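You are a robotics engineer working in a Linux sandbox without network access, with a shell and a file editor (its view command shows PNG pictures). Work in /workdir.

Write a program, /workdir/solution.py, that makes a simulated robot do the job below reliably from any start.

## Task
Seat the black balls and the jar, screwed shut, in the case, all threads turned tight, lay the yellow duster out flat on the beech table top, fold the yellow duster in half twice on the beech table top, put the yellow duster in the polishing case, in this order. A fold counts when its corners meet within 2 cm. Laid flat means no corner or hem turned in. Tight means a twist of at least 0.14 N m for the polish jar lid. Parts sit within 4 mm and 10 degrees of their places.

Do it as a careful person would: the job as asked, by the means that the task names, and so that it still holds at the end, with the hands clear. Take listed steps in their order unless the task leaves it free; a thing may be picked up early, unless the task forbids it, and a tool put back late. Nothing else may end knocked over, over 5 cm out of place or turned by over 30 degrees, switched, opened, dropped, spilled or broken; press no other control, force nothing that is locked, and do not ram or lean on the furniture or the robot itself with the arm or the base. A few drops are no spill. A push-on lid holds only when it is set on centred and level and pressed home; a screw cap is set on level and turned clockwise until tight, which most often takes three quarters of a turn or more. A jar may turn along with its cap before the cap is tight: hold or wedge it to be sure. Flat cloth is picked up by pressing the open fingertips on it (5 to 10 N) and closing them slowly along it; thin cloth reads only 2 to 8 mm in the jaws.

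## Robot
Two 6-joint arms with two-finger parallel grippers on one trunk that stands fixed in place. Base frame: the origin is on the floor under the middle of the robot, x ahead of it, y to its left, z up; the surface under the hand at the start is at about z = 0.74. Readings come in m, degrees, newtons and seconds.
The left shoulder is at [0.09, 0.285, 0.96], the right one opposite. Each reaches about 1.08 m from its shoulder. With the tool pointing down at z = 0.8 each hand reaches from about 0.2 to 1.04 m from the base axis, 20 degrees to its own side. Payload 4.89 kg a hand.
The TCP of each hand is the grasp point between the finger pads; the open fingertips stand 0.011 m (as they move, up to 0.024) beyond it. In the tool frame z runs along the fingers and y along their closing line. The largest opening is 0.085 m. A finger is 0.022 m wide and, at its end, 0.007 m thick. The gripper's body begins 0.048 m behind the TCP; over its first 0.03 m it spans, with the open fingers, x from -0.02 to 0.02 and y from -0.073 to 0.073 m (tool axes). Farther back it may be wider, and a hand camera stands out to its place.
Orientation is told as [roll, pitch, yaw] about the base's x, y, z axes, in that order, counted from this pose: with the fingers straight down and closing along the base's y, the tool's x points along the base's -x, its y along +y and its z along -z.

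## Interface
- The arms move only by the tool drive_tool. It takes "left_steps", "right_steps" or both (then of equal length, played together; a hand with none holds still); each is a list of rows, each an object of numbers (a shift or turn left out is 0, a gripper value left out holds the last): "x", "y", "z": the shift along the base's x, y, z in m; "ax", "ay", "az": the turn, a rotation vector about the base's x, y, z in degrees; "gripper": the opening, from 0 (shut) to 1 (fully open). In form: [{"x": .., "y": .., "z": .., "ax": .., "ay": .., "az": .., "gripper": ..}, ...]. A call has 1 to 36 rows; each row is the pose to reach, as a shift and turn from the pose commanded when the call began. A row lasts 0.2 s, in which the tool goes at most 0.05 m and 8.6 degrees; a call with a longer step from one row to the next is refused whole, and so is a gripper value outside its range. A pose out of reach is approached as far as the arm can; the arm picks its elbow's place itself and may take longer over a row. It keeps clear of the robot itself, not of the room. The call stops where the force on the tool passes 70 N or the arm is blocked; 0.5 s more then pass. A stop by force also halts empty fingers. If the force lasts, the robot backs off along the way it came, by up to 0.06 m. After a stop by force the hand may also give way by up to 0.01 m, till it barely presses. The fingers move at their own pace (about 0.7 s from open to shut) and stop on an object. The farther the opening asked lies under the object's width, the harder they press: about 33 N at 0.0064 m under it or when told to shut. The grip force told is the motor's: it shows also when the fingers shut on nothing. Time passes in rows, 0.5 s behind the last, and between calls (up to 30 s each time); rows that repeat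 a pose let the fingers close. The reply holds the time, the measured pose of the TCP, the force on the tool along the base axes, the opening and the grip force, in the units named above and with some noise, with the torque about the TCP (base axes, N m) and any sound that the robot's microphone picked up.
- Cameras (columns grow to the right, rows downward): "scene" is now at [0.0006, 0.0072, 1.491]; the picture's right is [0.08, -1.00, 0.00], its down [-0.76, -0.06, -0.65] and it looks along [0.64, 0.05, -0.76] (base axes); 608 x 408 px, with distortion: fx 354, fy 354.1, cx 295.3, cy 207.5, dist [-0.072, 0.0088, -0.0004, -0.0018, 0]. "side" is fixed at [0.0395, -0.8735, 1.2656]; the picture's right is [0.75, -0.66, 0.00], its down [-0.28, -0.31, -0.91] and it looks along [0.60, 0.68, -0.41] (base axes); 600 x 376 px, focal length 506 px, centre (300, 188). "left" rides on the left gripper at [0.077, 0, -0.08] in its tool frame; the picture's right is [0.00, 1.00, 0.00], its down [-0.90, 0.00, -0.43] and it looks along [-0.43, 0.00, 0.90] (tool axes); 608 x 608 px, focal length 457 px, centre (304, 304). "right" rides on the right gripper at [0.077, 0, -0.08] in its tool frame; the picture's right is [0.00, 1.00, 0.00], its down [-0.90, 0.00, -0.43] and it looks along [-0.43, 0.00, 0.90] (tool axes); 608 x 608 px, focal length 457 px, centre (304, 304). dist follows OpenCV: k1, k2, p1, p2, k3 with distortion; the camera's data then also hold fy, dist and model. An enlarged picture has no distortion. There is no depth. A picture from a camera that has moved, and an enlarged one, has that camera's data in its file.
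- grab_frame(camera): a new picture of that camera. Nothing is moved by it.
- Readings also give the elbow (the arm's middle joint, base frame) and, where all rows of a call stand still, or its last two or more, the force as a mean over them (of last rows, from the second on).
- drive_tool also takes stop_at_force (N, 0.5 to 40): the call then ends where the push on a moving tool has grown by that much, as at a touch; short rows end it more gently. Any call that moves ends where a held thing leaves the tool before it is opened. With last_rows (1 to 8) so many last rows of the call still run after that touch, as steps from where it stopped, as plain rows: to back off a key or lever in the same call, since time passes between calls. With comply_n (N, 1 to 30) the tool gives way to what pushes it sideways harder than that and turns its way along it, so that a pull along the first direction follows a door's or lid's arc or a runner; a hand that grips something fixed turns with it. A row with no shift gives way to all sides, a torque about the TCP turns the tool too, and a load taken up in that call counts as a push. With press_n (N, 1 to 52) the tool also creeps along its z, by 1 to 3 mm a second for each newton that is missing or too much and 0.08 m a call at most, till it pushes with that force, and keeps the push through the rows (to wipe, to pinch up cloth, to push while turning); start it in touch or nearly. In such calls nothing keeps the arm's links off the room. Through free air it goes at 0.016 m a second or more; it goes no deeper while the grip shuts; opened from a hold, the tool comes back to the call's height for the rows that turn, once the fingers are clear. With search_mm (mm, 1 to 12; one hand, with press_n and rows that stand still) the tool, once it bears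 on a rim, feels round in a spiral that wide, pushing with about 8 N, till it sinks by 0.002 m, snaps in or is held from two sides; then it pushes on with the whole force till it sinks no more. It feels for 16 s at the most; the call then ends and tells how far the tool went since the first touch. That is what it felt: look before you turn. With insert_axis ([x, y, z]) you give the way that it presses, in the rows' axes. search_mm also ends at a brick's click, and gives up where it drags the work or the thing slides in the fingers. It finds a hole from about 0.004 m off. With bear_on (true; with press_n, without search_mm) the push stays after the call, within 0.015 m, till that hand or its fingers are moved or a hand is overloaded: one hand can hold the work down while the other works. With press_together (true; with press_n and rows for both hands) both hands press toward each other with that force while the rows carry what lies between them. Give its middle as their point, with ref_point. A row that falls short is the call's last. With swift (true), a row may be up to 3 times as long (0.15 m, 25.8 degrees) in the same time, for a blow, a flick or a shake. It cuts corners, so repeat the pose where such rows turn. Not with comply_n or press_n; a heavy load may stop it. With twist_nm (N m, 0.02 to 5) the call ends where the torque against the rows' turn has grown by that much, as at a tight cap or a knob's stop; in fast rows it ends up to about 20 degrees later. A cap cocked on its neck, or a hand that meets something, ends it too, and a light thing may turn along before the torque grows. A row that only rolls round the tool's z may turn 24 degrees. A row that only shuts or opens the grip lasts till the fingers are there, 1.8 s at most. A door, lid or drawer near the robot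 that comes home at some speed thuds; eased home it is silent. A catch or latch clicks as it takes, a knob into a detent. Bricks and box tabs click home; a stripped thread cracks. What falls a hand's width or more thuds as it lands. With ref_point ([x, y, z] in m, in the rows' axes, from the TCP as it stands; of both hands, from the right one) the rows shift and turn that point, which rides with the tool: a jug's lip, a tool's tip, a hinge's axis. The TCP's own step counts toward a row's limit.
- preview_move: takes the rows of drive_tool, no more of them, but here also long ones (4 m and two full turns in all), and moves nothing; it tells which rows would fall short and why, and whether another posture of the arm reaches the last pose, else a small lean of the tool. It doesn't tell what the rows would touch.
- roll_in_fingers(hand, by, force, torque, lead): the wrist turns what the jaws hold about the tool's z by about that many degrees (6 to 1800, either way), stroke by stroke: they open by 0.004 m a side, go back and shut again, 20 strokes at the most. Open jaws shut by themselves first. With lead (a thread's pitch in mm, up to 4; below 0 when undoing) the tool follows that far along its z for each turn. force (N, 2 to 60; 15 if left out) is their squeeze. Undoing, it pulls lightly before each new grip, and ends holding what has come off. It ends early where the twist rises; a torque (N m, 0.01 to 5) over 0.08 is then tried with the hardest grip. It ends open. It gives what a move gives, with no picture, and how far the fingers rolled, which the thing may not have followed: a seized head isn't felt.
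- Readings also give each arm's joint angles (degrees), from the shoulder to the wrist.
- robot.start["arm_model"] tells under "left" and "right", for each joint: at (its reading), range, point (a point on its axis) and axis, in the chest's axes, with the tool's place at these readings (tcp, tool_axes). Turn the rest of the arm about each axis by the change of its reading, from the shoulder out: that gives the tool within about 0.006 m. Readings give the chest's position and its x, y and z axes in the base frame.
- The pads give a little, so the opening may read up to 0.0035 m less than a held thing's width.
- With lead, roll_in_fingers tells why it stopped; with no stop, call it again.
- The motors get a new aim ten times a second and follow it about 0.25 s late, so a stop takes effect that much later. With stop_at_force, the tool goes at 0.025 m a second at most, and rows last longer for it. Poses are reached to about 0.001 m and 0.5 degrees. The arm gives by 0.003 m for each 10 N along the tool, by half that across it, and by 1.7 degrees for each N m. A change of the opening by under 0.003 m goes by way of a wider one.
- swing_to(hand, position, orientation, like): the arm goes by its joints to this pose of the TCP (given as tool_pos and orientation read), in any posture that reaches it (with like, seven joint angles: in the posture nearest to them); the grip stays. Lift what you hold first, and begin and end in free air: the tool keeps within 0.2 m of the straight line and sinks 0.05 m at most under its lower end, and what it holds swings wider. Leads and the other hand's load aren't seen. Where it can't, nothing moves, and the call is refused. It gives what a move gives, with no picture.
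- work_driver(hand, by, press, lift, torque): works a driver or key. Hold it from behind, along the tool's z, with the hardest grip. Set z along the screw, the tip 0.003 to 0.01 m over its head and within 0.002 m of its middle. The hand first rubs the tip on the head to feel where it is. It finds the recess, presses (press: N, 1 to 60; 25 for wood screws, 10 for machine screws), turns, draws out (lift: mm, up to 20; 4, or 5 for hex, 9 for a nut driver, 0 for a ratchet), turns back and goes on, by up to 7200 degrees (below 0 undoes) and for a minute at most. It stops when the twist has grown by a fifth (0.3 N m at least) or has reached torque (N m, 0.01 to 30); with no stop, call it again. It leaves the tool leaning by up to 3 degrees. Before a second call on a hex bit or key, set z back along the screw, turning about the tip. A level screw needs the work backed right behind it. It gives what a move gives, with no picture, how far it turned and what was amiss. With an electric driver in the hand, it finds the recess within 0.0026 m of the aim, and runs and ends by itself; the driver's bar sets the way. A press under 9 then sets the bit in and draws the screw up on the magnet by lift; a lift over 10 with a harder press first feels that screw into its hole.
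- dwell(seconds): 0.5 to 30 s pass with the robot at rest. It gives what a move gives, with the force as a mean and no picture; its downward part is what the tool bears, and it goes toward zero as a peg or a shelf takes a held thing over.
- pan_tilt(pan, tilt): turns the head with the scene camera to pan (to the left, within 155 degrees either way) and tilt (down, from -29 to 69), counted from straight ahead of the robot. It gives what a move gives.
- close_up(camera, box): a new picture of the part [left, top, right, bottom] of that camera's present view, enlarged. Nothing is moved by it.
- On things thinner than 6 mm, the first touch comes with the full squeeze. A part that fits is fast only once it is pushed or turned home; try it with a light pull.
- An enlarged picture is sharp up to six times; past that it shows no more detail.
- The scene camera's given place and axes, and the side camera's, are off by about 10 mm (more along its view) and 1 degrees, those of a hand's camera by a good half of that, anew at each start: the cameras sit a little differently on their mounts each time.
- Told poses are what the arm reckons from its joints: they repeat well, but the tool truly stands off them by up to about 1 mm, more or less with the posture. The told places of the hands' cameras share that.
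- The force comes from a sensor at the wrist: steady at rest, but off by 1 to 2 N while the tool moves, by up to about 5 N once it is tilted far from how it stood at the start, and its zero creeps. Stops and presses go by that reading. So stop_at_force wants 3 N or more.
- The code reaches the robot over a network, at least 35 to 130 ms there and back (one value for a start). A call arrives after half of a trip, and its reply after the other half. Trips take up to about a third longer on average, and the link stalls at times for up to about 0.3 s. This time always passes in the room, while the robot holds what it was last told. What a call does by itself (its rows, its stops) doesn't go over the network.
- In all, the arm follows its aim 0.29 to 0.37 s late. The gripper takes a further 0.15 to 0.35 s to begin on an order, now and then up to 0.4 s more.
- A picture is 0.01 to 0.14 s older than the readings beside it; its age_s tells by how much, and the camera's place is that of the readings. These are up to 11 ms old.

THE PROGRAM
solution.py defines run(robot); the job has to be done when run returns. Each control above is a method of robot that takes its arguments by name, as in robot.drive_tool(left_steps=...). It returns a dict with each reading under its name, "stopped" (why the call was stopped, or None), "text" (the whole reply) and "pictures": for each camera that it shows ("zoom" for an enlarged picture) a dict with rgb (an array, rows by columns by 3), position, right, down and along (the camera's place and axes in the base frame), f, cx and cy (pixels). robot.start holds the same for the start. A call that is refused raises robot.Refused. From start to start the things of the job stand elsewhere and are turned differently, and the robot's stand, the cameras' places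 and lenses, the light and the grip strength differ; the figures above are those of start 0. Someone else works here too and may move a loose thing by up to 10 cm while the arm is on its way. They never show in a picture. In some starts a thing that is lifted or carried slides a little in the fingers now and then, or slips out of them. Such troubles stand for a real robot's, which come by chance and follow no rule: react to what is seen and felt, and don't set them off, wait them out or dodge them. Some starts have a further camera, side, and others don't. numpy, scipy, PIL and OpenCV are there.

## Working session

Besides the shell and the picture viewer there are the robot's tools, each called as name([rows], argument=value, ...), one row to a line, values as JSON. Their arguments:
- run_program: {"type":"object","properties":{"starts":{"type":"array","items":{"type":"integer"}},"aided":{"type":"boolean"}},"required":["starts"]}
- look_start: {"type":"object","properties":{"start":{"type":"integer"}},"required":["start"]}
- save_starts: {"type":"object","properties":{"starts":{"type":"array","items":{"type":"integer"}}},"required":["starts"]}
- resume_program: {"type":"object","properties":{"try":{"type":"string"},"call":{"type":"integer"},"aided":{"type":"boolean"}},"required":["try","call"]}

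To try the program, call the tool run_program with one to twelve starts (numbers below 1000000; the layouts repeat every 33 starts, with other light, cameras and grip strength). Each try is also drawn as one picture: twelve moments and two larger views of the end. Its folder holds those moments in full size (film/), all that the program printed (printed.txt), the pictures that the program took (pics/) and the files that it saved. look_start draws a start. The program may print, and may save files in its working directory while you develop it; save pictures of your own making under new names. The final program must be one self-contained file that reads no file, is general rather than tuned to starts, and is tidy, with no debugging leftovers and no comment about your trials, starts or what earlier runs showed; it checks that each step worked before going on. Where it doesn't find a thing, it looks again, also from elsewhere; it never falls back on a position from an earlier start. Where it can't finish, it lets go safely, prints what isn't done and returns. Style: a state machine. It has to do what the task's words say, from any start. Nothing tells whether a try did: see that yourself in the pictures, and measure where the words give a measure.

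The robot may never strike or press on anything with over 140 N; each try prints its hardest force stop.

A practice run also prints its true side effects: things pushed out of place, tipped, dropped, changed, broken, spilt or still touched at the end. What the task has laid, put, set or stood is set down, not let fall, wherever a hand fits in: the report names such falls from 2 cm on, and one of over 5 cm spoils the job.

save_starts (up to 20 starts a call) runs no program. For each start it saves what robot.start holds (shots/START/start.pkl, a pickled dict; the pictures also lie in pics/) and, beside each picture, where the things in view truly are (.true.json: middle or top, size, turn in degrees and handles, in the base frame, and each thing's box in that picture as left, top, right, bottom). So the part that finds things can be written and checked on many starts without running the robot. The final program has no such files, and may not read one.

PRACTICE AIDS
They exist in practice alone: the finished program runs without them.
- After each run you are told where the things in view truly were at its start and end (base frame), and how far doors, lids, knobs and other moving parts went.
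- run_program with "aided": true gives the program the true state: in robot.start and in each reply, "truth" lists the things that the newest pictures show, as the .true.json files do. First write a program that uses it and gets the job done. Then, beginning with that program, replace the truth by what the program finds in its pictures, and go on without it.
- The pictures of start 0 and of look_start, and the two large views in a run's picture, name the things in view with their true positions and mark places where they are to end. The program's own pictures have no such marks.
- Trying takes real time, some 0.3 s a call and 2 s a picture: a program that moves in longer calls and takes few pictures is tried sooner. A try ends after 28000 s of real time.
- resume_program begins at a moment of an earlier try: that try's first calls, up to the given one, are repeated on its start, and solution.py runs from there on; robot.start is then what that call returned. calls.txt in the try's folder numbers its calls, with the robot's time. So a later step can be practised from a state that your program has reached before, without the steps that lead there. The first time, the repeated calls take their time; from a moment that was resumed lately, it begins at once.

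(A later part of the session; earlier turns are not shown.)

```bash
cd /workdir && cat src/g_parts.py src/j_job.py src/dbg.py
```

```text
# ---------------------------------------------------------------- balls, jar and lid

Grasp = namedtuple("Grasp", "hand yaw seat_yaw pitch offset")
SNUG, TIGHT, UNDO = 0.18, 0.26, 0.42
LAST_TURN = 18


def half_stroke(pitch):
    """How far either way a hand swings round the lid; pitched, it soon upsets its own torque reading."""
    return np.clip(360 / max(pitch, 1), 15, 40)


class Packer:
    """Seats the balls and the jar in the case and screws the lid on."""

    def __init__(self, bench):
        self.bench, self.rig = bench, bench.rig
        self.misled = []

    def seats(self, part):
        return self.bench.case.to_base(SOCKETS_AT if part is BALL else [POCKET_AT])

    def free_seats(self, view, part):
        return [seat for seat in self.seats(part)
                if all(distance(place, seat) > 0.003 for place in find_marks(view, part, seat, 0.04, part.seated))]

    def loose(self, view, part, centre, half):
        """The places, as (x, y, height of the foot), of such parts that are not in their seats."""
        bench, places = self.bench, []
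        for seen in find_marks(view, part, centre, half):
            pixel = view.project(above(seen, part.mark))
            local = bench.case.to_local(view.ground(pixel, CASE_HEIGHT + part.mark))
            if (abs(local - TRAY_AT) < TRAY_HALF).all():
                foot = CASE_FLOOR
            elif (abs(local) < CASE_HALF).all():
                foot = CASE_HEIGHT
            else:
                foot = REST_LIFT if part is BALL and on_rest(view, seen) else 0.0
            place = view.ground(pixel, foot + part.mark)
            in_seat = cdist([view.ground(pixel, part.seated + part.mark)], self.seats(part)).min() < 0.003
            false = sum(distance(place, point) < 0.008 for point in self.misled) >= 2
            if not in_seat and not false and distance(bench.on_table(place, 0.0), place) < 0.01:
                places.append(np.r_[place, foot])
        return places

    def find(self, part):
        """A loose part's place, with a close view of it."""
        bench = self.bench
        for wide in bench.search_views():
            for rough in self.loose(wide, part, wide.ground(wide.centre), 0.5):
                view = bench.overview(rough, 0.26)
                DBG.pics[-1]["tag"] = "find " + part.name  #DBG
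                places = self.loose(view, part, rough, 0.14)
                if places:
                    return places[0], view
        self.misled = []
        raise Setback(f"no loose {part.name} is in sight")

    @staticmethod
    def holding(part, place, yaw, pitch, offset=0.0):
        """The pose in which the fingers hold a part whose foot is at this place."""
        tips = above(place[:2] + offset * heading(yaw), place[2] + part.tips + FINGER_HALF_WIDTH * np.sin(np.radians(pitch)))
        return pose_with(UP * tip_length(part.width), tips, yaw, pitch * heading(yaw))

    def room_around(self, part, place, view):
        """A function that tells how far points lie from whatever stands beside a part."""
        case = self.bench.case
        plan = Plan(view, place, 0.1, 0.001, place[2] + 0.006)
        body = np.vstack([above(ring(place, part.width * 0.58 + 0.004), place[2] + rise) for rise in (0, part.height)])
        others = plan.seen & ((abs(plan.red - 0.05) > 0.18) | (abs(plan.yellow - 0.02) > 0.22)) & (plan.red > -0.5)
        others &= ~plan.inside(hull(view.ground(view.project(body), place[2] + 0.006)))
        others = ndimage.binary_opening(others | (plan.red < -0.5) & (place[2] != REST_LIFT), iterations=2)
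        if place[2] + part.tips < CASE_HEIGHT:
            tray = plan.inside(case.to_base(TRAY_AT + rectangle(TRAY_HALF)))
            others |= plan.inside(case.to_base(rectangle(CASE_HALF))) & ~tray
        room = (ndimage.distance_transform_edt(~others) - ndimage.distance_transform_edt(others)) * plan.scale
        return lambda points: plan.at(room, points)

    def least_pitch(self, arm, part, start, end):
        """The pitch that an arm needs to hold a part at two places, each given with its yaw, or None."""
        for pitch in range(0, 31, 2):
            swings = (half_stroke(pitch), -half_stroke(pitch) - LAST_TURN) if part is LID else (0,)
            stations = [start] + [(end[0], end[1] + swing) for swing in swings]
            if all(arm.spare(raised(self.holding(part, *station, pitch), rise)) >= 0
                   for station in stations for rise in (0, 0.06 * (station is start or part is not LID))):
                return pitch
        return None

    def plan_grasp(self, part, place, seat, view):
        """The grasp that has room for the fingers and reaches both the part and its seat with the least pitch."""
        room, case = self.room_around(part, place, view), self.bench.case
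        fingers = np.array([(x, side * (part.width / 2 + y)) for x in np.linspace(-1, 1, 5) * FINGER_HALF_WIDTH
                            for y in (0.002, 0.008, 0.014, 0.02) for side in (1, -1)])
        corner, step = (jar_corner(view, place[:2], place[2]), 60) if part is JAR else (case.angle, 15)
        choices = []
        for (hand, arm), angle in itertools.product(self.rig.arms.items(), range(0, 360, step)):
            turn = wrap(corner + angle - arm.azimuth(place))
            yaw, out = arm.azimuth(place) + turn, arm.azimuth(seat)
            seat_yaw = out + (LAST_TURN / 2 if part is LID else wrap(case.angle - out, 60))
            pitch = self.least_pitch(arm, part, (place, yaw), (seat, seat_yaw))
            if pitch is not None:
                for offset in (0.0, 0.0065, -0.0065) if part is BALL else (0.0,):
                    clear = room(Frame(place[:2], yaw).to_base(fingers + (offset, 0))).min()
                    cost = pitch / 10 + abs(turn) / 120 + distance(arm.base[:2], seat[:2]) + 220 * abs(offset)
                    choices.append((cost - 200 * min(clear, 0.015) + 5 * (clear <= 0),
                                    Grasp(hand, yaw, seat_yaw, pitch, offset)))
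        if not choices:
            raise Setback(f"the {part.name} is out of reach")
        return min(choices)[1]

    def pick(self, part, seat):
        """Closes a hand on a loose part; returns the grasp and the part's place."""
        rig = self.rig
        place, view = self.find(part)
        grasp = self.plan_grasp(part, place, seat, view)
        hand = grasp.hand
        DBG.log("grasp", part.name, place, *grasp)  #DBG
        rig.travel({hand: raised(self.holding(part, place, grasp.yaw, grasp.pitch), 0.06)}, width=part.width + 0.016)
        places = self.loose(rig.view(hand), part, place, 0.06)
        DBG.pics[-1]["tag"] = "hover " + part.name; DBG.log("hover", *places)  #DBG
        if not places or distance(places[0], place) > 0.004:
            self.misled.append(place[:2])
            raise Setback(f"the {part.name} is no longer where it was seen")
        pose = self.holding(part, places[0], grasp.yaw, grasp.pitch, grasp.offset)
        rig.move(hand, raised(pose, 0.03), pace=0.02)
        if rig.follow({hand: [pose]}, pace=0.004, stop_at_force=5):
            if rig.pose(hand)[2] > pose[2] + 0.004:
                raise Setback(f"the fingers met something beside the {part.name}")
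            rig.move(hand, raised(rig.pose(hand), 0.001))
        rig.grip([hand], part.width + 0.006, part.width, 0, 0)
        self.check_hold(hand, part)
        return grasp, places[0]

    def check_hold(self, hand, part):
        if not -0.0045 < self.rig.width(hand) - part.width < 0.003:
            raise Setback(f"the {part.name} is not held as it should be")

    def carry(self, part, grasp, place, goal):
        """Takes a held part from its place to another, gently and just clear of what may stand on the way."""
        rig, case = self.rig, self.bench.case
        tall = [(socket, BALL_RADIUS, BALL.seated + BALL.height) for socket in SOCKETS_AT]
        tall += [] if part is JAR else [(POCKET_AT, 0.025, JAR.seated + JAR_HEIGHT)]

        def clearance(local):
            heights = [height for centre, radius, height in tall
                       if distance(local, centre) < radius + part.width / 2 + 0.035]
            jar_may_be_loose = part is BALL and (abs(local) > CASE_HALF - 0.01).any()
            return max(max(heights, default=CASE_HEIGHT) + 0.007, (JAR_HEIGHT + 0.003) * jar_may_be_loose)

        points = np.linspace(place[:2], goal[:2], int(distance(place[:2], goal[:2]) / 0.015) + 2)
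        yaws = np.linspace(rig.pose(grasp.hand)[3], grasp.seat_yaw, len(points))
        stations = [(np.r_[point, clearance(case.to_local(point))], yaw) for point, yaw in zip(points, yaws)]
        way = [self.holding(part, *station, grasp.pitch, grasp.offset) for station in [*stations, (goal, yaws[-1])]]
        rig.move(grasp.hand, *way, pace=0.016)
        self.check_hold(grasp.hand, part)

    def bring(self, part, seat, rim):
        """Picks a part up and holds it just over its seat's rim; one that has slid is set aside instead."""
        goal = np.r_[seat, rim + 0.005]
        grasp, place = self.pick(part, goal)
        before = self.rig.view(grasp.hand)
        DBG.pics[-1]["tag"] = "held " + part.name  #DBG
        self.carry(part, grasp, place, goal)
        slide = slide_between(before, self.rig.view(grasp.hand), above(ring(place, part.radius + 0.002), place[2] + part.mark))
        DBG.pics[-1]["tag"] = "brought " + part.name  #DBG
        if slide > 4.5 and part is not BALL:
            self.set_aside(part, grasp, seat)
            raise Setback(f"the {part.name} slid in the fingers")
        return grasp

    def set_aside(self, part, grasp, seat):
        """Stands a part in the tray, where it can be gripped anew."""
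        self.carry(part, grasp, seat, np.r_[self.bench.case.to_base(TRAY_AT + (0.03, 0)), CASE_FLOOR + 0.015])
        self.rig.touch(grasp.hand, 0.025)
        self.leave(grasp.hand, part)

    def leave(self, hand, part):
        rig = self.rig
        rig.grip([hand], part.width + 0.004, part.width + 0.014)
        rig.move(hand, raised(rig.pose(hand), 0.04), pace=0.02)

    def seat_balls(self):
        """Seats one ball; tells whether both were in already."""
        free = self.free_seats(self.bench.see_case(), BALL)
        if free:
            hand = self.bring(BALL, free[0], CASE_HEIGHT).hand
            self.rig.touch(hand, 0.03)
            self.leave(hand, BALL)
        return not free

    def seat_jar(self):
        """Seats the jar; tells whether it was in already."""
        rig = self.rig
        free = self.free_seats(self.bench.see_case(), JAR)
        if not free:
            return True
        grasp = self.bring(JAR, free[0], CASE_HEIGHT)
        hand, home = grasp.hand, self.holding(JAR, np.r_[free[0], JAR.seated], grasp.seat_yaw, grasp.pitch)
        rig.touch(hand, 0.025, force=12)
        DBG.log("jar over home", rig.pose(hand)[:3] - home[:3])  #DBG
        if rig.pose(hand)[2] > home[2] + 0.006:
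            rig.call("drive_tool", **{hand + "_steps": [{"z": 0.0}] * 4}, press_n=12, search_mm=4, insert_axis=[0, 0, -1])
            DBG.log("jar over home", rig.pose(hand)[:3] - home[:3])  #DBG
        if rig.pose(hand)[2] > home[2] + 0.008:
            self.set_aside(JAR, grasp, place_of(TIP, rig.pose(hand)))
            raise Setback("the jar does not enter its pocket")
        self.leave(hand, JAR)
        return False

    def swing(self, grasp, seat, turn, rows, **options):
        """Swings the hand round the jar's axis until it is turned this far from its middle posture."""
        yaws = np.linspace(self.rig.pose(grasp.hand)[3], grasp.seat_yaw + turn, rows + 1)[1:]
        way = [self.holding(LID, np.r_[seat, LID.seated + 0.001], yaw, grasp.pitch) for yaw in yaws]
        return self.rig.follow({grasp.hand: way}, **options)

    def stroke(self, grasp, seat, sense, twist):
        """Grips the lid anew and turns it, clockwise for a sense of -1; tells how far, and if it came to a stop."""
        rig, hand, turn = self.rig, grasp.hand, sense * half_stroke(grasp.pitch)
        rig.grip([hand], LID.width + 0.012)
        self.swing(grasp, seat, -0.9 * turn, 12)
        self.swing(grasp, seat, -turn, 1)
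        rig.grip([hand], LID.width, 0)
        self.check_hold(hand, LID)
        start = rig.pose(hand)[3]
        stopped = self.swing(grasp, seat, turn, 14, press_n=6, insert_axis=[0, 0, -1], twist_nm=twist)
        return abs(rig.pose(hand)[3] - start), bool(stopped)

    def tighten(self, grasp, seat):
        """Turns the lid on slowly, pressing so that the case stays put; tells whether the twist came to be tight."""
        lever = above(seat, LID.seated) - self.rig.pose(grasp.hand)[:3]
        rows = [{"az": -max(row, 0.0)} for row in range(-8, LAST_TURN + 1)]
        stopped = self.rig.call("drive_tool", **{grasp.hand + "_steps": rows}, ref_point=lever.tolist(),
                                press_n=16, insert_axis=[0, 0, -1], twist_nm=TIGHT)["stopped"]
        return "torque" in (stopped or "")

    def screw_lid(self):
        """Sets the lid on the jar, which the pocket keeps from turning, and screws it tight."""
        rig = self.rig
        view = self.bench.see_case()
        seat, on_jar = self.seats(LID)[0], not self.free_seats(view, LID)
        if on_jar:
            place = np.r_[seat, LID.seated]
            grasp = self.plan_grasp(LID, place, place, view)
            rig.travel({grasp.hand: self.holding(LID, place, grasp.seat_yaw, grasp.pitch)}, 0.14, LID.width + 0.02)
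        else:
            grasp = self.bring(LID, seat, JAR.seated + JAR_HEIGHT)
            rig.touch(grasp.hand, 0.014, force=8)
        turned, stroke = 0.0, 2 * half_stroke(grasp.pitch)
        for _ in range(int(800 / stroke)):
            turn, stopped = self.stroke(grasp, seat, -1, SNUG)
            turned += turn
            DBG.log("turned", turned, stopped)  #DBG
            if stopped and self.tighten(grasp, seat):
                break
            turned += LAST_TURN * stopped
        else:
            raise Setback("the lid does not come tight")
        if turned < 260 and not on_jar:
            for _ in range(int((turned + 120) / stroke)):
                self.stroke(grasp, seat, 1, UNDO)
            raise Setback("the lid came to a stop too early")
        self.leave(grasp.hand, LID)
        return not self.free_seats(self.bench.see_case(), LID)


# ---------------------------------------------------------------- the state machine

class State(enum.Enum):
    """The states, each with what it sees to and how often it may be entered."""
    FIND_TABLE = ("finding the table", 4)
    CALIBRATE = ("measuring the hand cameras", 5)
    SURVEY = ("finding the case", 5)
    BALLS = ("seating the balls", 16)
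    JAR = ("seating the jar", 14)
    LID = ("screwing the jar shut", 10)
    INSPECT = ("looking at the duster", 170)
    SPREAD = ("laying the duster flat", 110)
    FOLD_ONCE = ("the first fold", 14)
    FOLD_TWICE = ("the second fold", 24)
    STOW = ("putting the duster in the case", 20)
    CHECK = ("the last check", 5)
    DONE = ("nothing", 1)


class Job:
    """Runs the states; each has a method of its name that makes one attempt and returns the next state."""

    def __init__(self, robot):
        self.rig = Rig(robot)
        self.bench = Bench(self.rig)
        self.packer, self.folder = Packer(self.bench), Folder(self.bench)
        self.shape = None

    def find_table(self, attempt):
        self.bench.find_table(attempt)
        return State.CALIBRATE

    def calibrate(self, attempt):
        self.bench.calibrate(attempt)
        return State.SURVEY

    def survey(self, attempt):
        self.bench.survey(attempt)
        return State.BALLS

    def balls(self, _):
        return State.JAR if self.packer.seat_balls() else State.BALLS

    def jar(self, _):
        return State.LID if self.packer.seat_jar() else State.JAR

    def lid(self, _):
        return State.INSPECT if self.packer.screw_lid() else State.LID

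    def inspect(self, _):
        folder, folds = self.folder, len(self.folder.spines)
        self.shape = folder.see()
        if not self.shape.is_folded(folds):
            return State.SPREAD
        if folds == 2:
            return State.CHECK if folder.is_stowed(self.shape) else State.STOW
        if min(map(folder.room_by_case, self.shape.outline[::10])) < 0.005:
            return State.SPREAD
        return State.FOLD_TWICE if folds else State.FOLD_ONCE

    def spread(self, _):
        self.folder.spread(self.shape)
        return State.INSPECT

    def fold_once(self, _):
        self.folder.fold_once(self.shape)
        return State.INSPECT

    def fold_twice(self, _):
        self.folder.fold_twice(self.shape)
        return State.INSPECT

    def stow(self, _):
        self.bench.see_case()
        self.folder.stow(self.shape)
        return State.INSPECT

    def check(self, _):
        view = self.bench.see_case()
        if self.packer.free_seats(view, BALL):
            return State.BALLS
        return State.JAR if self.packer.free_seats(view, LID) else State.DONE

    def let_go(self):
        """Sets down whatever the hands still hold, the duster well inside the table, and lifts them clear."""
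        rig = self.rig
        holding = [hand for hand in HANDS if rig.width(hand) > 0.0005 and rig.readings[hand + "_grip_force"] > 5]
        with contextlib.suppress(Setback, rig.robot.Refused):
            poses = {hand: rig.pose(hand) for hand in holding if rig.width(hand) < 0.008}
            if any(pose[2] > TABLE_Z + 0.04 for pose in poses.values()):
                middle = np.mean([pose[:2] for pose in poses.values()], axis=0)
                shift = self.bench.on_table(middle, 0.24) - middle
                rig.travel({hand: rig.arms[hand].lifted(np.r_[above(pose[:2] + shift, 0), pose[3], 0, 0], 0.09)
                            for hand, pose in poses.items()}, 0.3)
        for hand in HANDS:
            with contextlib.suppress(rig.robot.Refused):
                if hand in holding:
                    rig.touch(hand, rig.pose(hand)[2] - TABLE_Z)
        for hand in HANDS:
            with contextlib.suppress(rig.robot.Refused):
                if rig.pose(hand)[2] < TABLE_Z + 0.1:
                    rig.follow({hand: [raised(rig.pose(hand), 0.002)] * 3}, width=rig.width(hand) + 0.016)
                    self.folder.fingers.withdraw([hand])

    def run(self):
        state, visits = State.FIND_TABLE, Counter()
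        state = getattr(self, "first", state)  #DBG
        while state is not State.DONE and visits[state] < state.value[1]:
            visits[state] += 1
            DBG.log("STATE", state.name); DBG.hook(self, state)  #DBG
            try:
                state = getattr(self, state.name.lower())(visits[state] - 1)
            except (Setback, self.rig.robot.Refused) as trouble:
                print(f"Setback in {state.value[0]}: {trouble}")
                DBG.note(setback=str(trouble))  #DBG
                self.let_go()
                if state in (State.SPREAD, State.FOLD_ONCE, State.FOLD_TWICE, State.STOW):
                    state = State.INSPECT
        with contextlib.suppress(Setback, self.rig.robot.Refused):
            self.rig.travel({})
        print("The job is done." if state is State.DONE else f"Not done: {state.value[0]} and what follows it.")


def run(robot):
    Job(robot).run()

class _Dbg:
    def __init__(s):
        import time
        s.time=time; s.t0=time.time(); s.n=0; s.pics=[]; s.f=None; s.rig=None; s.tag=''; s.snaps={}; s.on=False
    def log(s,*a):
        if not s.on: return
        if s.f is None: s.f=open('log.txt','w')
        def f(x):
            if isinstance(x,np.ndarray): return str(np.round(x.astype(float),4).tolist())
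            if isinstance(x,(float,np.floating)): return '%.4f'%x
            return str(x)
        s.f.write('#%d t%s '%(s.n,s.rig.readings['time'] if s.rig else 0)+' '.join(f(x) for x in a)+'\n'); s.f.flush()
    def call(s,rig,name,args,reply):
        s.rig=rig; s.n+=1; s.on=True
        if name in('grab_frame','close_up'):
            for c,p in reply['pictures'].items():
                q=dict(p); q['rgb']=cv2.imencode('.png',p['rgb'])[1]
                cam=args['camera']
                s.pics.append(dict(n=s.n,tag=s.tag,cam=cam,pic=q,pose=rig.pose(cam) if cam in HANDS else None,mount=rig.mounts[cam].copy() if cam in HANDS else None,truth=reply.get('truth'),t=rig.readings['time']))
            s.log('  .',name,args,'pic',len(s.pics)-1)
        else:
            hs=[h for h in HANDS if h+'_steps' in args or args.get('hand')==h]
            s.log('  .',name,{k:(len(v) if 'steps' in k else v) for k,v in args.items()},*[x for h in hs for x in (h[0],np.round(rig.pose(h),4)[:3],np.round(rig.pose(h)[3:],1),'w',rig.width(h),'g',rig.readings[h+'_grip_force'],'F',rig.force(h),'Tz',rig.readings[h+'_ft_torque'][2])],'|'.join(l for l in reply['text'].split('\n') if not l.startswith(('time','left_','right_','chest','head','left joints','right joints')))[:330])
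    def hook(s,*a): pass
    def truth(s,name,key='centre'):
        return [t for t in (s.rig.readings.get('truth') or []) if t['name']==name and key in t]
    def cloth(s,tag):
        for t in s.truth('yellow duster'): s.log('TRUE',tag,t['own_corners'],'open',t['lies_open'],'top',t['top_z'],{k:v for k,v in t.items() if k not in('own_corners','lies_open','top_z','name','centre','corners','box')})
    def snap(s,f):
        b=f.bench; fr=lambda x:x and (x.origin.tolist(),x.angle)
        s.snaps[s.n]=dict(spines=[float(x) for x in f.spines],table=fr(b.table),half=b.half.tolist(),case=fr(b.case),site=fr(f.site),place=None if f.place is None else f.place.tolist(),mounts={h:m.tolist() for h,m in b.rig.mounts.items()},model=b.rig.readings['arm_model'])
    def save(s):
        import pickle
        s.log('real seconds',s.time.time()-s.t0,'cpu',s.time.process_time())
        pickle.dump(s.pics,open('pics.pkl','wb')); pickle.dump(s.snaps,open('snaps.pkl','wb'))
DBG=_Dbg()
_K={0: [0.62, 0.368, 0.743, 0.08], 1: [0.674, 0.459, 0.743, 0.08], 2: [0.786, 0.46, 0.793, 0.13], 3: [0.77, 0.311, 0.843, 0.03], 4: [0.774, 0.408, 0.793, 0.08], 5: [0.658, 0.503, 0.793, 0.13], 6: [0.647, 0.259, 0.693, -0.02], 7: [0.69, 0.392, 0.743, 0.03], 8: [0.831, 0.384, 0.843, 0.03], 9: [0.693, 0.479, 0.743, 0.08], 10: [0.912, -0.26, 0.688, -0.504], 11: [0.645, 0.368, 0.743, 0.03], 12: [0.776, 0.351, 0.793, 0.03], 13: [0.79, 0.256, 0.893, -0.12], 14: [0.801, 0.355, 0.843, 0.08], 15: [0.78, 0.345, 0.793, -0.02], 16: [0.67, 0.233, 0.743, -0.07], 17: [0.577, 0.387, 0.643, 0.03], 18: [0.696, 0.377, 0.843, 0.03], 19: [0.682, 0.378, 0.743, 0.03], 20: [0.851, 0.407, 0.893, 0.13], 21: [0.577, 0.402, 0.693, 0.08], 22: [0.745, 0.397, 0.793, 0.08], 23: [0.611, 0.491, 0.743, 0.18], 24: [0.85, 0.206, 0.893, -0.12], 25: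 [0.857, 0.317, 0.893, -0.02], 26: [0.657, 0.451, 0.793, 0.13], 27: [0.666, 0.38, 0.743, 0.13], 28: [0.823, 0.329, 0.843, 0.03], 29: [0.717, 0.453, 0.743, 0.13], 30: [0.717, 0.471, 0.743, 0.13], 31: [0.896, 0.485, 0.943, 0.13], 32: [0.694, 0.302, 0.743, -0.07]}
def WHICH(robot):
    T=robot.start['truth']; q=[t['centre'][:2] for t in T if t['name']=='yellow duster'][0]+[(t.get('centre') or t['top'])[:2] for t in T if t['name']=='beech table top'][0]
    return min(_K,key=lambda k:distance(_K[k],q))
def RESTORE(robot,sn):
    robot.start.setdefault('arm_model',sn['model'])
    r=robot.dwell(seconds=0.5)
    for k,v in r.items(): robot.start.setdefault(k,v)
    rig=Rig(robot); DBG.rig=rig; DBG.on=True; b=Bench(rig); f=Folder(b)
    b.table=Frame(*sn['table']); b.half=np.array(sn['half']); b.case=Frame(*sn['case']); rig.facing=b.table.angle
    f.site=sn['site'] and Frame(*sn['site']); f.place=sn['place'] and np.array(sn['place'])
    rig.mounts={h:np.array(m) for h,m in sn['mounts'].items()}; b.calibrated=set(HANDS)
    f.spines=sn.get('spines',[])
    return rig,b,f
DBG.seen={}; DBG.flips={}
def _note(**k): DBG.seen.update(k); DBG.log('NOTE',*[x for a,b in k.items() for x in (a,np.array(b) if isinstance(b,list) else b)])
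DBG.note=_note
def _widths(hands): DBG.log("NOTE widths",*[DBG.rig.width(h) for h in hands]); DBG.seen.setdefault('widths',[]).append([DBG.rig.width(h) for h in hands])
def _pic(hand,tag): DBG.rig.view(hand); DBG.pics[-1]['tag']=tag; DBG.cloth(tag)
DBG.widths=_widths; DBG.pic=_pic
def _zoom(point,cam='scene',half=0.2,lab=''):
    rig=DBG.rig
    if cam not in DBG.flips: DBG.flips[cam]=View(rig.call('grab_frame',camera=cam)['pictures'][cam]); DBG.pics[-1]['tag']='x'
    v=DBG.flips[cam]; q=above(point,0.02); u=v.project(q); r=half*v.picture['f']/distance(q,v.picture['position']); H,W=v.rgb.shape[:2]
    rig.call('close_up',camera=cam,box=[int(max(0,u[0]-r)),int(max(0,u[1]-.7*r)),int(min(W-1,u[0]+r)),int(min(H-1,u[1]+.7*r))]); DBG.pics[-1].update(tag='zoom',lab=lab); DBG.cloth('zoom '+lab)
DBG.zoom=_zoom
```

```bash
cd /workdir && cat an.py res.py build.py ed.py exp/full.py; cat tmp/c6.py; ls exp old; ls runs | tail -40
```

```text
import sys,pickle,glob,json,os
sys.path.insert(0,'/workdir')
from lib import *
from mont import mont
def load(d):
    P=pickle.load(open(d+'/pics.pkl','rb'))
    for p in P: p['dir']=d
    return P
def view(p):
    q=dict(p['pic']);q['rgb']=cv2.imdecode(q['rgb'],1)
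    return View(q) if p['pose'] is None else View.of_hand(q,p['pose'],p['mount'])
def dirs(n): return sorted(glob.glob(f'/workdir/runs/{int(n):03d}_*'),key=lambda d:int(''.join(c for c in d.split('start')[1].split('_')[0] if c.isdigit())))
def true(p,name,key='centre'): return [t for t in (p['truth'] or []) if t['name']==name and key in t]
def top(p,half=0.22,mark=True):
    v=view(p);c=v.ground([304,226]);s=find_duster(v,c)
    if s: c=s.centre
    pl=Plan(v,c,half,0.001,0.002);im=pl.rgb[...,::-1].copy()
    if mark:
        for t in true(p,'yellow duster'):
            for k in t['own_corners']: cv2.circle(im,tuple(map(int,pl.to_cells(v.ground(v.project(np.array(k)),0.002)))),3,(255,0,0),-1)
        for k in p.get('picks',[]): cv2.circle(im,tuple(map(int,pl.to_cells(k))),9,(0,0,255),2)
    return np.ascontiguousarray(im.transpose(1,0,2)[::-1,::-1])
def states(n,cols=6,w=160,sel=None):
    ims=[];lab=[]
    for d in dirs(n):
        s=d.split('start')[1]
        if sel and s not in sel: continue
        P=[p for p in load(d) if p['tag']=='duster']
        r=[top(p) for p in P];l=[f"{s} #{p['n']}" for p in P]
        k=-len(r)%cols;ims+=r+[np.zeros((10,10,3),'u1')]*k;lab+=l+['']*k
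    return ims,lab
def num(d): return d.split('start')[1]
def gaps(K):
    D=cdist(K,K)*1000; return round(min(max(D[0,1],D[2,3]),max(D[0,3],D[1,2]))),round(D.max())
def steps(n,keep=lambda s:True,cols=12,w=150,half=0.2,sel=None):
    ims=[];lab=[]
    for d in dirs(n):
        if not os.path.exists(d+'/pics.pkl') or sel and int(num(d)) not in sel: continue
        P=[p for p in load(d) if 'step' in p and keep(p['step'])]
        r=[top(p,half) for p in P];l=[]
        for p in P:
            t=true(p,'yellow duster'); l.append(f"{num(d)} {p['step']} "+(f"{t[0]['lies_open']} "+('' if p['step'][0]=='s' else str(gaps(t[0]['own_corners'])[t[0]['lies_open']<.38])) if t else ''))
        k=-len(r)%cols;ims+=r+[np.zeros((10,10,3),'u1')]*k;lab+=l+['']*k
    mont(ims,'tmp/m.png',cols,w,lab)
def seq(n,keep=lambda s:True,cols=17,w=115,half=0.19,sel=None):
    ims=[];lab=[]
    for d in dirs(n):
        if not os.path.exists(d+'/pics.pkl') or sel and int(num(d)) not in sel: continue
        P=[p for p in load(d) if p['tag']=='duster' and keep(p)]
        r=[top(p,half) for p in P];l=[]
        for i,p in enumerate(P):
            op=p.get('op','')
            l.append((num(d)+' ' if i==0 else '')+(p.get('variant','pair')+'f'*bool(p.get('flips'))+'s'*('stretch' in p) if op=='pair' else op)+'!'*('setback' in p)+'L'*(min(p.get('widths2',[1]))<.0007))
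        k=-len(r)%cols;ims+=r+[np.zeros((10,10,3),'u1')]*k;lab+=l+['']*k
    mont(ims,'tmp/m.png',cols,w,lab)
def K_(p): t=true(p,'yellow duster'); return np.array(t[0]['own_corners']) if t else np.zeros((4,3))
def shape_(p): v=view(p); return find_duster(v,v.ground([304,226]))
def seq(n,keep=lambda s:True,cols=17,w=115,half=0.19,sel=None,pad=True):
    ims=[];lab=[]
    for d in dirs(n):
        if not os.path.exists(d+'/pics.pkl') or sel and int(num(d)) not in sel: continue
        P=[p for p in load(d) if p['tag']=='duster' and keep(p)]
        r=[top(p,half) for p in P];l=[(num(d)+' ' if i==0 else '')+p.get('op','')+'!'*('setback' in p) for i,p in enumerate(P)]
        k=-len(r)%cols*pad;ims+=r+[np.zeros((10,10,3),'u1')]*k;lab+=l+['']*k
    mont(ims,'tmp/m.png',cols,w,lab)
def q_(p):
    K=K_(p); return round(1000*np.linalg.norm(K-np.roll(K,1,0),axis=1).min()) if p['folds']==0 else gaps(K)[p['folds']-1]
def report(n):
    for d in dirs(n):
        if not os.path.exists(d+'/pics.pkl'): print(num(d),'none'); continue
        P=[p for p in load(d) if p['tag']=='duster']
        print(num(d),' '.join('%s %s%s'%(q_(p) if p['truth'] else '',p.get('op','-'),'!'*('setback' in p)) for p in P))
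        T=Counter(l.strip().replace('Setback in ','')[:95] for l in open(d+'/printed.txt')); print('    ',' | '.join(f'{v}x {k}' for k,v in T.items()))
def cstate(p):
    if 'cs' not in p:
        s=shape_(p); K=K_(p); p['cs']=None
        if s and s.cover>.86 and K.any():
            C=s.corners(); j=cdist(K[:,:2],C).argmin(1)
            if len(set(j))==4: p['cs']=[(round(1000*distance(k[:2],C[i])),round(1000*(k[2]-.741)),round(-1000*depth_in(s.outline,C[i])),C[i]) for k,i in zip(K,j)]
    return p['cs']
def trans(ns):
    import collections
    R=collections.defaultdict(list)
    for n in ns:
      for d in dirs(n):
        if not os.path.exists(d+'/pics.pkl'): continue
        P=[p for p in load(d) if p['tag']=='duster']
        for a,b in zip(P,P[1:]):
            op=a.get('op')
            if op is None or 'setback' in a or not cstate(b): continue
            op=a.get('variant',op)+'f'*bool(a.get('flips')) if op!='smooth' else op
            for i in range(4):
                held=cdist([K_(a)[i,:2]],a['picks']).min()<.06
                if op=='smooth' and not held: continue
                R[op,bool(held)].append((cstate(a)[i][:2] if cstate(a) else None,cstate(b)[i][:2]))
    return R
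import sys,pickle,build
d,n,exp=sys.argv[1:4]
S=pickle.load(open(f'/workdir/runs/{d}/snaps.pkl','rb')); print(list(S))
open('/workdir/tmp/_r.py','w').write('SNAP='+repr(S[int(n)])+'\n'+open(exp).read())
build.build('dbg','/workdir/tmp/_r.py'); build.build('dbg',None,'lib.py')
import sys,glob
def build(mode='dbg',extra=None,out='solution.py'):
    t=''.join(open(f).read() for f in sorted(glob.glob('/workdir/src/[a-z]_*.py')))
    if mode=='final': t=''.join(l for l in t.splitlines(True) if '#DBG' not in l)
    else: t+=open('/workdir/src/dbg.py').read()
    if extra: t+='\n'+open(extra).read()
    import symtable,builtins
    top=symtable.symtable(t,'s','exec'); known={x.get_name() for x in top.get_symbols() if x.is_assigned() or x.is_imported() or x.is_namespace()}|set(dir(builtins))
    def walk(tb):
        for x in tb.get_symbols():
            if x.is_global() and x.is_referenced() and x.get_name() not in known: print('UNDEFINED',x.get_name(),'in',tb.get_name())
        for c in tb.get_children(): walk(c)
    walk(top)
    open('/workdir/'+out,'w').write(t)
if __name__=='__main__':
    build(*sys.argv[1:]); build('dbg',None,'lib.py')
import re
def sub(f,a,b):
    f='/workdir/src/'+f; s=open(f).read(); assert a in s,(f,a); open(f,'w').write(s.replace(a,b))
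def fn(f,name,new):
    f='/workdir/src/'+f; s=open(f).read()
    m=re.search(r'^( *)(@\w+\n *)?def '+name+r'\(',s,re.M); ind=m.group(1)
    e=re.compile(r'\n+(?= {0,%d}[^ \n])'%len(ind)).search(s,m.end())
    t=s[:m.start()]+new.strip('\n')+(s[e.start():] if e else '\n') if new else (s[:m.start()]+s[e.end():] if e else s[:m.start()].rstrip()+'\n')
    open(f,'w').write(t)
def run(robot):
    job=Job(robot); DBG.rig=job.rig; DBG.on=True
    def hook(j,s):
        if j.rig.readings['time']>1250 and s is State.SPREAD: raise SystemExit
    DBG.hook=hook
    try: job.run()
    except SystemExit: print('CUT')
    finally: DBG.save()
from an import *
import os
ims=[];lab=[]
for d in dirs(int(os.environ['N'])):
    if not os.path.exists(d+'/pics.pkl'): continue
    P=[p for p in load(d) if p['tag'] in('duster','laid')]
    for i,p in enumerate(P):
        if p.get('op')=='stow':
            print(num(d),p['n'],p.get('widths'))
            for q in P[i:i+5]:
                K=K_(q); print('    ',str(np.round((K-[*np.median(K[:,:2],0),.74])*1000).astype(int).tolist()).replace(', ',','),np.median(K[:,:2],0).round(3))
                ims.append(top(q,.12) if q['tag']=='duster' else np.ascontiguousarray(view(q).rgb[...,::-1])); lab.append(num(d))
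mont(ims,'tmp/m2.png',10,190,lab)
exp:
base0.py
e1.py
e10.py
e11.py
e12.py
e13.py
e14.py
e15.py
e16.py
e17.py
e18.py
e19.py
e2.py
e20.py
e21.py
e22.py
e23.py
e24.py
e25.py
e3.py
e4.py
e5.py
e6.py
e7.py
e8.py
e9.py
full.py

old:
src_0100
src_022
src_2240
src_2330
030_start64
030_start69
030_start71
030_start74
031_start78
032_start78
033_start78
034_start78
035_start78
036_start78
037_start78
038_start78
039_start78
040_start78
041_start78
042_start78
043_start100
043_start102
043_start105
043_start107
043_start109
043_start112
043_start116
043_start119
043_start122
043_start124
043_start127
043_start130
044_start133
044_start135
044_start137
044_start139
044_start142
044_start144
044_start147
044_start150
044_start152
044_start156
044_start161
044_start163
```

```bash
cd /workdir && sed -n '/def is_stowed/,$p' old/src_2240/i_folder.py; sed -n '/def arch/,/def slide(/p' old/src_2240/h_fingers.py; for e in 22 23 24 25; do echo "--- e$e"; cat exp/e$e.py; done; N=44 python3 - < tmp/c6.py | head -80
```

```text
    def is_stowed(self, shape):
        return (abs(self.bench.case.to_local(shape.outline) - TRAY_AT) < TRAY_HALF + 0.002).all()

    def stow(self, shape):
        """Slides the folded duster up to the case, scoops its spine up and draws it low over the rim into the tray."""
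        tray, away = self.bench.case.to_base(TRAY_AT), self.away()
        box, half = box_around(shape.outline, self.spine)
        edge, inward = max(midpoints(shape.corners()), key=box.axes[0].dot), -box.axes[0]
        ready, end = Frame(tray + 0.275 * away, bearing(-away)), tray - (half[0] - 0.015) * away
        turn = wrap(ready.angle - box.angle)
        stops = [stop(edge + 0.02 * inward, 0.009, 0, EDGE_LEAN * inward), stop(edge, 0.055, 0, EDGE_LEAN * inward)]
        stops += [stop(point, height, turn, EDGE_LEAN * away) for point, height in (
            (tray + 0.12 * away, 0.055), (tray + 0.05 * away, 0.055), (end + 0.02 * away, 0.03), (end, 0.015))]
        move = self.fingers.edge_plan(above([edge - 0.016 * inward, edge + P["scoop"] * inward], 0.0052), stops)
        if move is None or abs(turn) > 8 or distance(box.origin, ready.origin) > 0.015:
            self.slide(box, ready)
            return
        DBG.note(op="stow", picks=[edge])  #DBG
        self.fingers.arch(edge, inward, P["arch"])
        self.fingers.scoop(move)
        self.fingers.carry(move, pace=0.015)
        self.place = tray
        self.fingers.brush_off(move.routes, tray, 0.022, 0.015)
    def arch(self, edge, inward, span):
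        """Pushes an edge together until it bulges up between the fingers."""
        point = edge + 0.014 * inward
        move = self.plan([Hold(point, bearing(inward) + 90, 0.0, [stop(point, 0.02)])], slack=15)
        self.begin(move, (0.08, span), 3)
        self.withdraw(move.routes)

    def scoop(self, move):
        """Slides the lower finger along the table under an arched edge, and takes hold."""
        rig = self.rig
        (hand, route), = move.routes.items()
        self.hover({hand: route[0]}, EDGE_WIDTH)
        rig.move(hand, raised(route[0], 0.04), raised(route[0], 0.012), pace=0.025)
        rig.touch(hand, 0.02)
        level = min(rig.pose(hand)[2] - route[0][2], 0.002) + 0.001
        rig.move(hand, raised(route[0], level), raised(route[1], level), pace=0.008)
        self.close_down(hand)

    def clamp(self, move):
        """Brings the lower finger up under an overhanging edge, and takes hold."""
        (hand, route), = move.routes.items()
        self.hover({hand: route[0]}, EDGE_WIDTH)
        self.rig.move(hand, raised(route[0], 0.04), route[0], pace=0.02)
        self.rig.move(hand, *route[1:3], pace=0.007)
        self.close_down(hand)

    def close_down(self, hand):
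        """Shuts the upper finger on the lower one, which keeps its place."""
        DBG.pic(hand, "pinched")  #DBG
        pose = self.rig.pose(hand)
        yaw, lean = pose[3], pose[4:]
        anchor = raised(place_of(lower_tip(yaw, lean, EDGE_WIDTH), pose), 0.001)
        rows = [self.rig.row(pose, pose_with(lower_tip(yaw, lean, width), anchor, yaw, lean), width)
                for width in np.r_[np.linspace(EDGE_WIDTH, 0, 10), 0, 0]]
        self.rig.call("drive_tool", **{hand + "_steps": rows})
        self.check_hold([hand])

    def slide(self, move):
--- e22
def iron(F,corner,inward,reach,span,tip,least,force=8):
    rig=F.rig; start=corner+(reach+span/2)*inward; end=corner+(tip+span/2)*inward
    move=F.plan([Hold(start,bearing(-inward),0.0,[stop(corner,.0)])],slack=0)
    (h,route),=move.routes.items()
    F.land(move,span,3); out=-inward; p=raised(rig.pose(h),.0025)
    rig.follow({h:[p,p,shifted(p,end-start)]},pace=.006); DBG.pic(h,'laid')
    F.press([h],force)
    F.rub({h:out*(least-span)/2},(span,least),force); DBG.pic(h,'laid')
    F.rub({h:out*((span-least)/2+.004)},(least,span+.004),force)
    F.withdraw([h]); DBG.pic(h,'laid')
def run(robot):
    rig,b,f=RESTORE(robot,SNAP); F=f.fingers
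    try:
        sh=f.see(); K=np.array(DBG.truth('yellow duster')[0]['own_corners']); C=sh.corners()
        for k,v in zip(K[np.argsort(-K[:,2])],[(.036,.009,.014),(.045,.009,.02),(.03,.009,.012)]):
            c=C[cdist([k[:2]],C).argmin()]; DBG.log('NOTE',k,c)
            iron(F,c,unit(sh.centre-c),.045,*v)
        f.see()
    finally: DBG.save()
--- e23
def run(robot):
    rig,b,f=RESTORE(robot,SNAP); F=f.fingers; f.site=f.choose_site()
    try:
        sh=f.see(); C=sh.corners(); T=sorted(sorted(sh.tips(),key=lambda t:-t.merit)[:4],key=lambda t:t.point[1])
        T=sorted(sorted(sh.tips(),key=lambda t:-t.merit)[:4],key=lambda t:-t.point[0])
        f.lay_out(T[:2]); sh=f.see(); f.fold_once(sh)
        while f.folds==1: f.fold_twice(f.see())
        for i in range(3):
            sh=f.see()
            if f.is_stowed(sh): break
            f.stow(sh)
        else: f.see()
    finally: DBG.save()
--- e24
def run(robot):
    rig,b,f=RESTORE(robot,SNAP); F=f.fingers; P.update(sw=.064)
    c=F.carry
    def carry(move,**k): c(move,**k); DBG.zoom(rig.pose(next(iter(move.routes)))[:2]+(0,.04),half=.13)
    F.carry=carry
    try: f.spine=-90; f.stow(f.see()); sh=f.see(); f.is_stowed(sh) or (f.stow(sh),f.see())
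    finally: DBG.save()
--- e25
V=2
def run(robot):
    rig,b,f=RESTORE(robot,SNAP); F=f.fingers
    try:
        sh=f.see(); f.spine=-90
        tray, away = b.case.to_base(TRAY_AT), f.away()
        box, half = box_around(sh.outline, f.spine); inward=-box.axes[0]
        edge = max(midpoints(sh.corners()), key=box.axes[0].dot)
        d,W=(0.016,0.05) if V==1 else (0.024,0.034)
        p=edge+d*inward
        stops=[stop(p-0.015*inward,0.05)]+[stop(tray+a*away,h) for a,h in((0.05,0.05),(0.02+d-half[0],0.03),(d-half[0]-0.005,0.015))]
        move=F.plan([Hold(p,bearing(inward)+90,0,stops)] if V==1 else [Hold(p-W*inward,bearing(inward),W,[shifted(s,-W*inward) for s in stops])])
        (h,R),=move.routes.items(); Z=lambda l:DBG.zoom(rig.pose(h)[:2]+(0,.04),half=.13,lab=l)
        if V==2: move=move._replace(routes={h:[shifted(q,np.r_[0,0,0,0,7*inward]) for q in R]}); R=move.routes[h]
        F.pinch(move,W,0.01); Z('p'); DBG.pic(h,'pinched')
        F.carry(move,last=7,pace=.015); Z('rim'); F.carry(move,first=7,pace=.015); Z('end')
        if V==1: F.press([h],4); F.rub({h:np.zeros(2)},(0.004,W+.004),4); F.withdraw([h])
        else: F.brush_off([h],tray,0.035)
        f.place=tray; f.see()
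    finally: DBG.save()
133 354 [[0.0024], [0.0024], [0.0024]]
     [[0,3,1],[3,-5,6],[0,-3,3],[-16,6,4]] [0.764 0.064]
     [[-1,2,1],[4,-16,2],[0,-1,1],[-16,11,3]] [0.776 0.041]
     [[-1,-2,1],[1,-16,3],[3,2,1],[-13,11,1]] [ 0.768 -0.082]
     [[-2,-1,6],[6,-18,6],[2,1,6],[-15,9,7]] [ 0.771 -0.183]
     [[-1,-1,6],[5,-17,7],[2,1,6],[-14,10,7]] [ 0.758 -0.183]
135 308 [[0.0032], [0.0032], [0.0032]]
     [[-2,6,5],[1,2,1],[1,-2,8],[-2,-3,4]] [0.864 0.016]
     [[-2,7,9],[1,3,1],[3,-10,9],[-3,-4,7]] [0.86 0.01]
     [[-2,9,6],[-1,5,1],[10,-18,7],[2,-4,2]] [ 0.829 -0.104]
     [[-1,6,15],[-6,7,6],[11,-19,13],[1,-5,10]] [ 0.834 -0.207]
     [[-1,5,10],[-5,5,6],[10,-13,11],[1,-5,8]] [ 0.826 -0.208]
137 283 [[0.002], [0.002], [0.002]]
     [[0,0,17],[-4,0,12],[1,3,1],[3,-1,1]] [0.821 0.118]
     [[1,-27,11],[-6,-1,14],[-1,5,1],[2,1,1]] [0.82  0.112]
     [[1,-38,13],[-10,1,15],[-2,4,1],[1,-1,1]] [ 0.818 -0.01 ]
     [[9,-44,12],[-8,1,22],[-1,6,6],[1,-1,6]] [ 0.817 -0.114]
     [[9,-41,15],[-9,2,20],[-1,3,6],[0,-2,6]] [ 0.8   -0.115]
137 618 [[0.0065], [0.0065], [0.0065]]
     [[2,7,1],[-1,-6,6],[-9,10,3],[0,-6,2]] [0.82  0.111]
     [[4,6,1],[-1,-9,8],[-3,10,3],[1,-6,2]] [0.822 0.099]
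     [[0,4,1],[4,-19,5],[-2,10,1],[-1,-4,2]] [ 0.808 -0.012]
     [[0,3,6],[2,-22,11],[0,5,8],[0,-3,7]] [ 0.817 -0.12 ]
     [[0,3,6],[-1,-18,13],[-2,5,10],[0,-3,6]] [ 0.814 -0.126]
139 404 [[0.0037], [0.0037], [0.0037]]
     [[-1,3,2],[1,-3,2],[0,10,1],[-91,-67,5]] [0.762 0.012]
     [[-1,3,2],[1,-3,2],[2,5,1],[-89,-56,36]] [0.767 0.002]
     [[-1,9,1],[1,-4,2],[2,4,1],[-83,-34,59]] [ 0.762 -0.126]
     [[-1,6,6],[1,-2,7],[1,2,6],[-89,-45,45]] [ 0.77  -0.232]
     [[-1,9,6],[2,-1,7],[2,1,6],[-93,-52,27]] [ 0.756 -0.23 ]
142 363 [[0.0028], [0.0028], [0.0028]]
     [[-3,9,13],[-3,2,12],[3,-6,1],[4,-2,1]] [ 0.688 -0.529]
     [[-8,-1,7],[-4,1,9],[4,-3,1],[5,0,1]] [ 0.678 -0.526]
     [[-14,-4,7],[-9,1,8],[10,-1,1],[11,1,1]] [ 0.583 -0.598]
     [[-13,-4,14],[-11,2,18],[10,0,7],[12,0,6]] [ 0.508 -0.669]
     [[-13,1,17],[-10,5,19],[10,-2,7],[11,-1,6]] [ 0.5   -0.672]
144 402 [[0.0061], [0.0055], [0.0061]]
     [[2,2,1],[1,-1,2],[-2,1,3],[-1,-7,7]] [0.814 0.017]
     [[2,1,1],[1,-1,2],[-2,2,3],[-4,-15,7]] [0.818 0.002]
     [[1,0,1],[0,0,1],[0,2,2],[-2,-21,3]] [ 0.798 -0.109]
     [[-1,3,6],[-2,2,7],[1,-2,9],[1,-26,10]] [ 0.806 -0.214]
     [[0,1,6],[0,2,6],[-1,-1,9],[3,-31,11]] [ 0.808 -0.213]
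147 323 [[0.0032], [0.0032], [0.0032]]
     [[-6,0,2],[1,0,2],[3,4,1],[-1,-5,4]] [ 0.814 -0.034]
     [[-3,2,2],[2,-2,2],[3,3,1],[-2,-4,5]] [ 0.814 -0.046]
     [[-2,1,2],[2,-1,1],[1,2,1],[0,-3,3]] [ 0.8   -0.172]
     [[-1,0,7],[0,0,6],[0,2,6],[0,-3,10]] [ 0.812 -0.285]
     [[-1,0,7],[1,0,6],[0,1,6],[-1,-4,10]] [ 0.802 -0.278]
152 317 [[0.004], [0.004], [0.004]]
     [[-4,3,5],[0,-3,4],[2,4,1],[0,-4,12]] [0.906 0.115]
     [[-1,3,6],[1,-3,3],[3,3,1],[-2,-8,12]] [0.911 0.098]
     [[0,4,1],[-2,-2,2],[-1,2,1],[3,-9,5]] [ 0.897 -0.02 ]
     [[1,1,7],[-3,0,8],[0,0,6],[4,-14,13]] [ 0.912 -0.125]
     [[0,2,7],[-3,2,7],[1,-2,6],[3,-10,13]] [ 0.896 -0.127]
152 582 [[0.0044], [0.0044], [0.0044]]
     [[2,5,1],[1,-3,4],[0,3,5],[-2,-5,6]] [0.906 0.114]
     [[2,3,1],[0,-3,2],[0,3,3],[-1,-10,9]] [0.913 0.098]
     [[1,1,1],[0,-1,2],[0,6,1],[0,-6,9]] [ 0.914 -0.032]
     [[2,1,6],[1,-1,8],[0,5,9],[0,-10,15]] [ 0.916 -0.134]
     [[1,0,6],[0,0,8],[-1,6,9],[-1,-7,12]] [ 0.905 -0.135]
156 540 [[0.0041], [0.0041], [0.0041]]
     [[0,1,1],[3,-11,6],[-3,0,4],[1,0,1]] [ 0.912 -0.131]
     [[1,1,1],[-1,-15,6],[-3,1,3],[2,-1,1]] [ 0.916 -0.148]
     [[-1,1,1],[1,-14,5],[-3,4,2],[1,-1,1]] [ 0.907 -0.272]
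     [[-1,-1,6],[1,-18,10],[-1,2,9],[1,1,6]] [ 0.918 -0.378]
     [[0,-2,6],[1,-14,10],[-1,4,8],[2,2,6]] [ 0.904 -0.374]
161 369 [[0.0041], [0.0041], [0.0041]]
     [[1,4,1],[1,-7,6],[-2,1,7],[-1,-1,6]] [0.763 0.113]
     [[2,4,1],[-1,-12,5],[0,1,5],[0,-1,4]] [0.769 0.096]
     [[-1,2,1],[3,-15,2],[0,0,3],[-2,-1,2]] [ 0.742 -0.014]
     [[-8,3,6],[8,-18,6],[4,-2,8],[-4,2,9]] [ 0.757 -0.124]
     [[-3,0,6],[2,-16,9],[0,0,11],[-1,0,10]] [ 0.752 -0.125]
```

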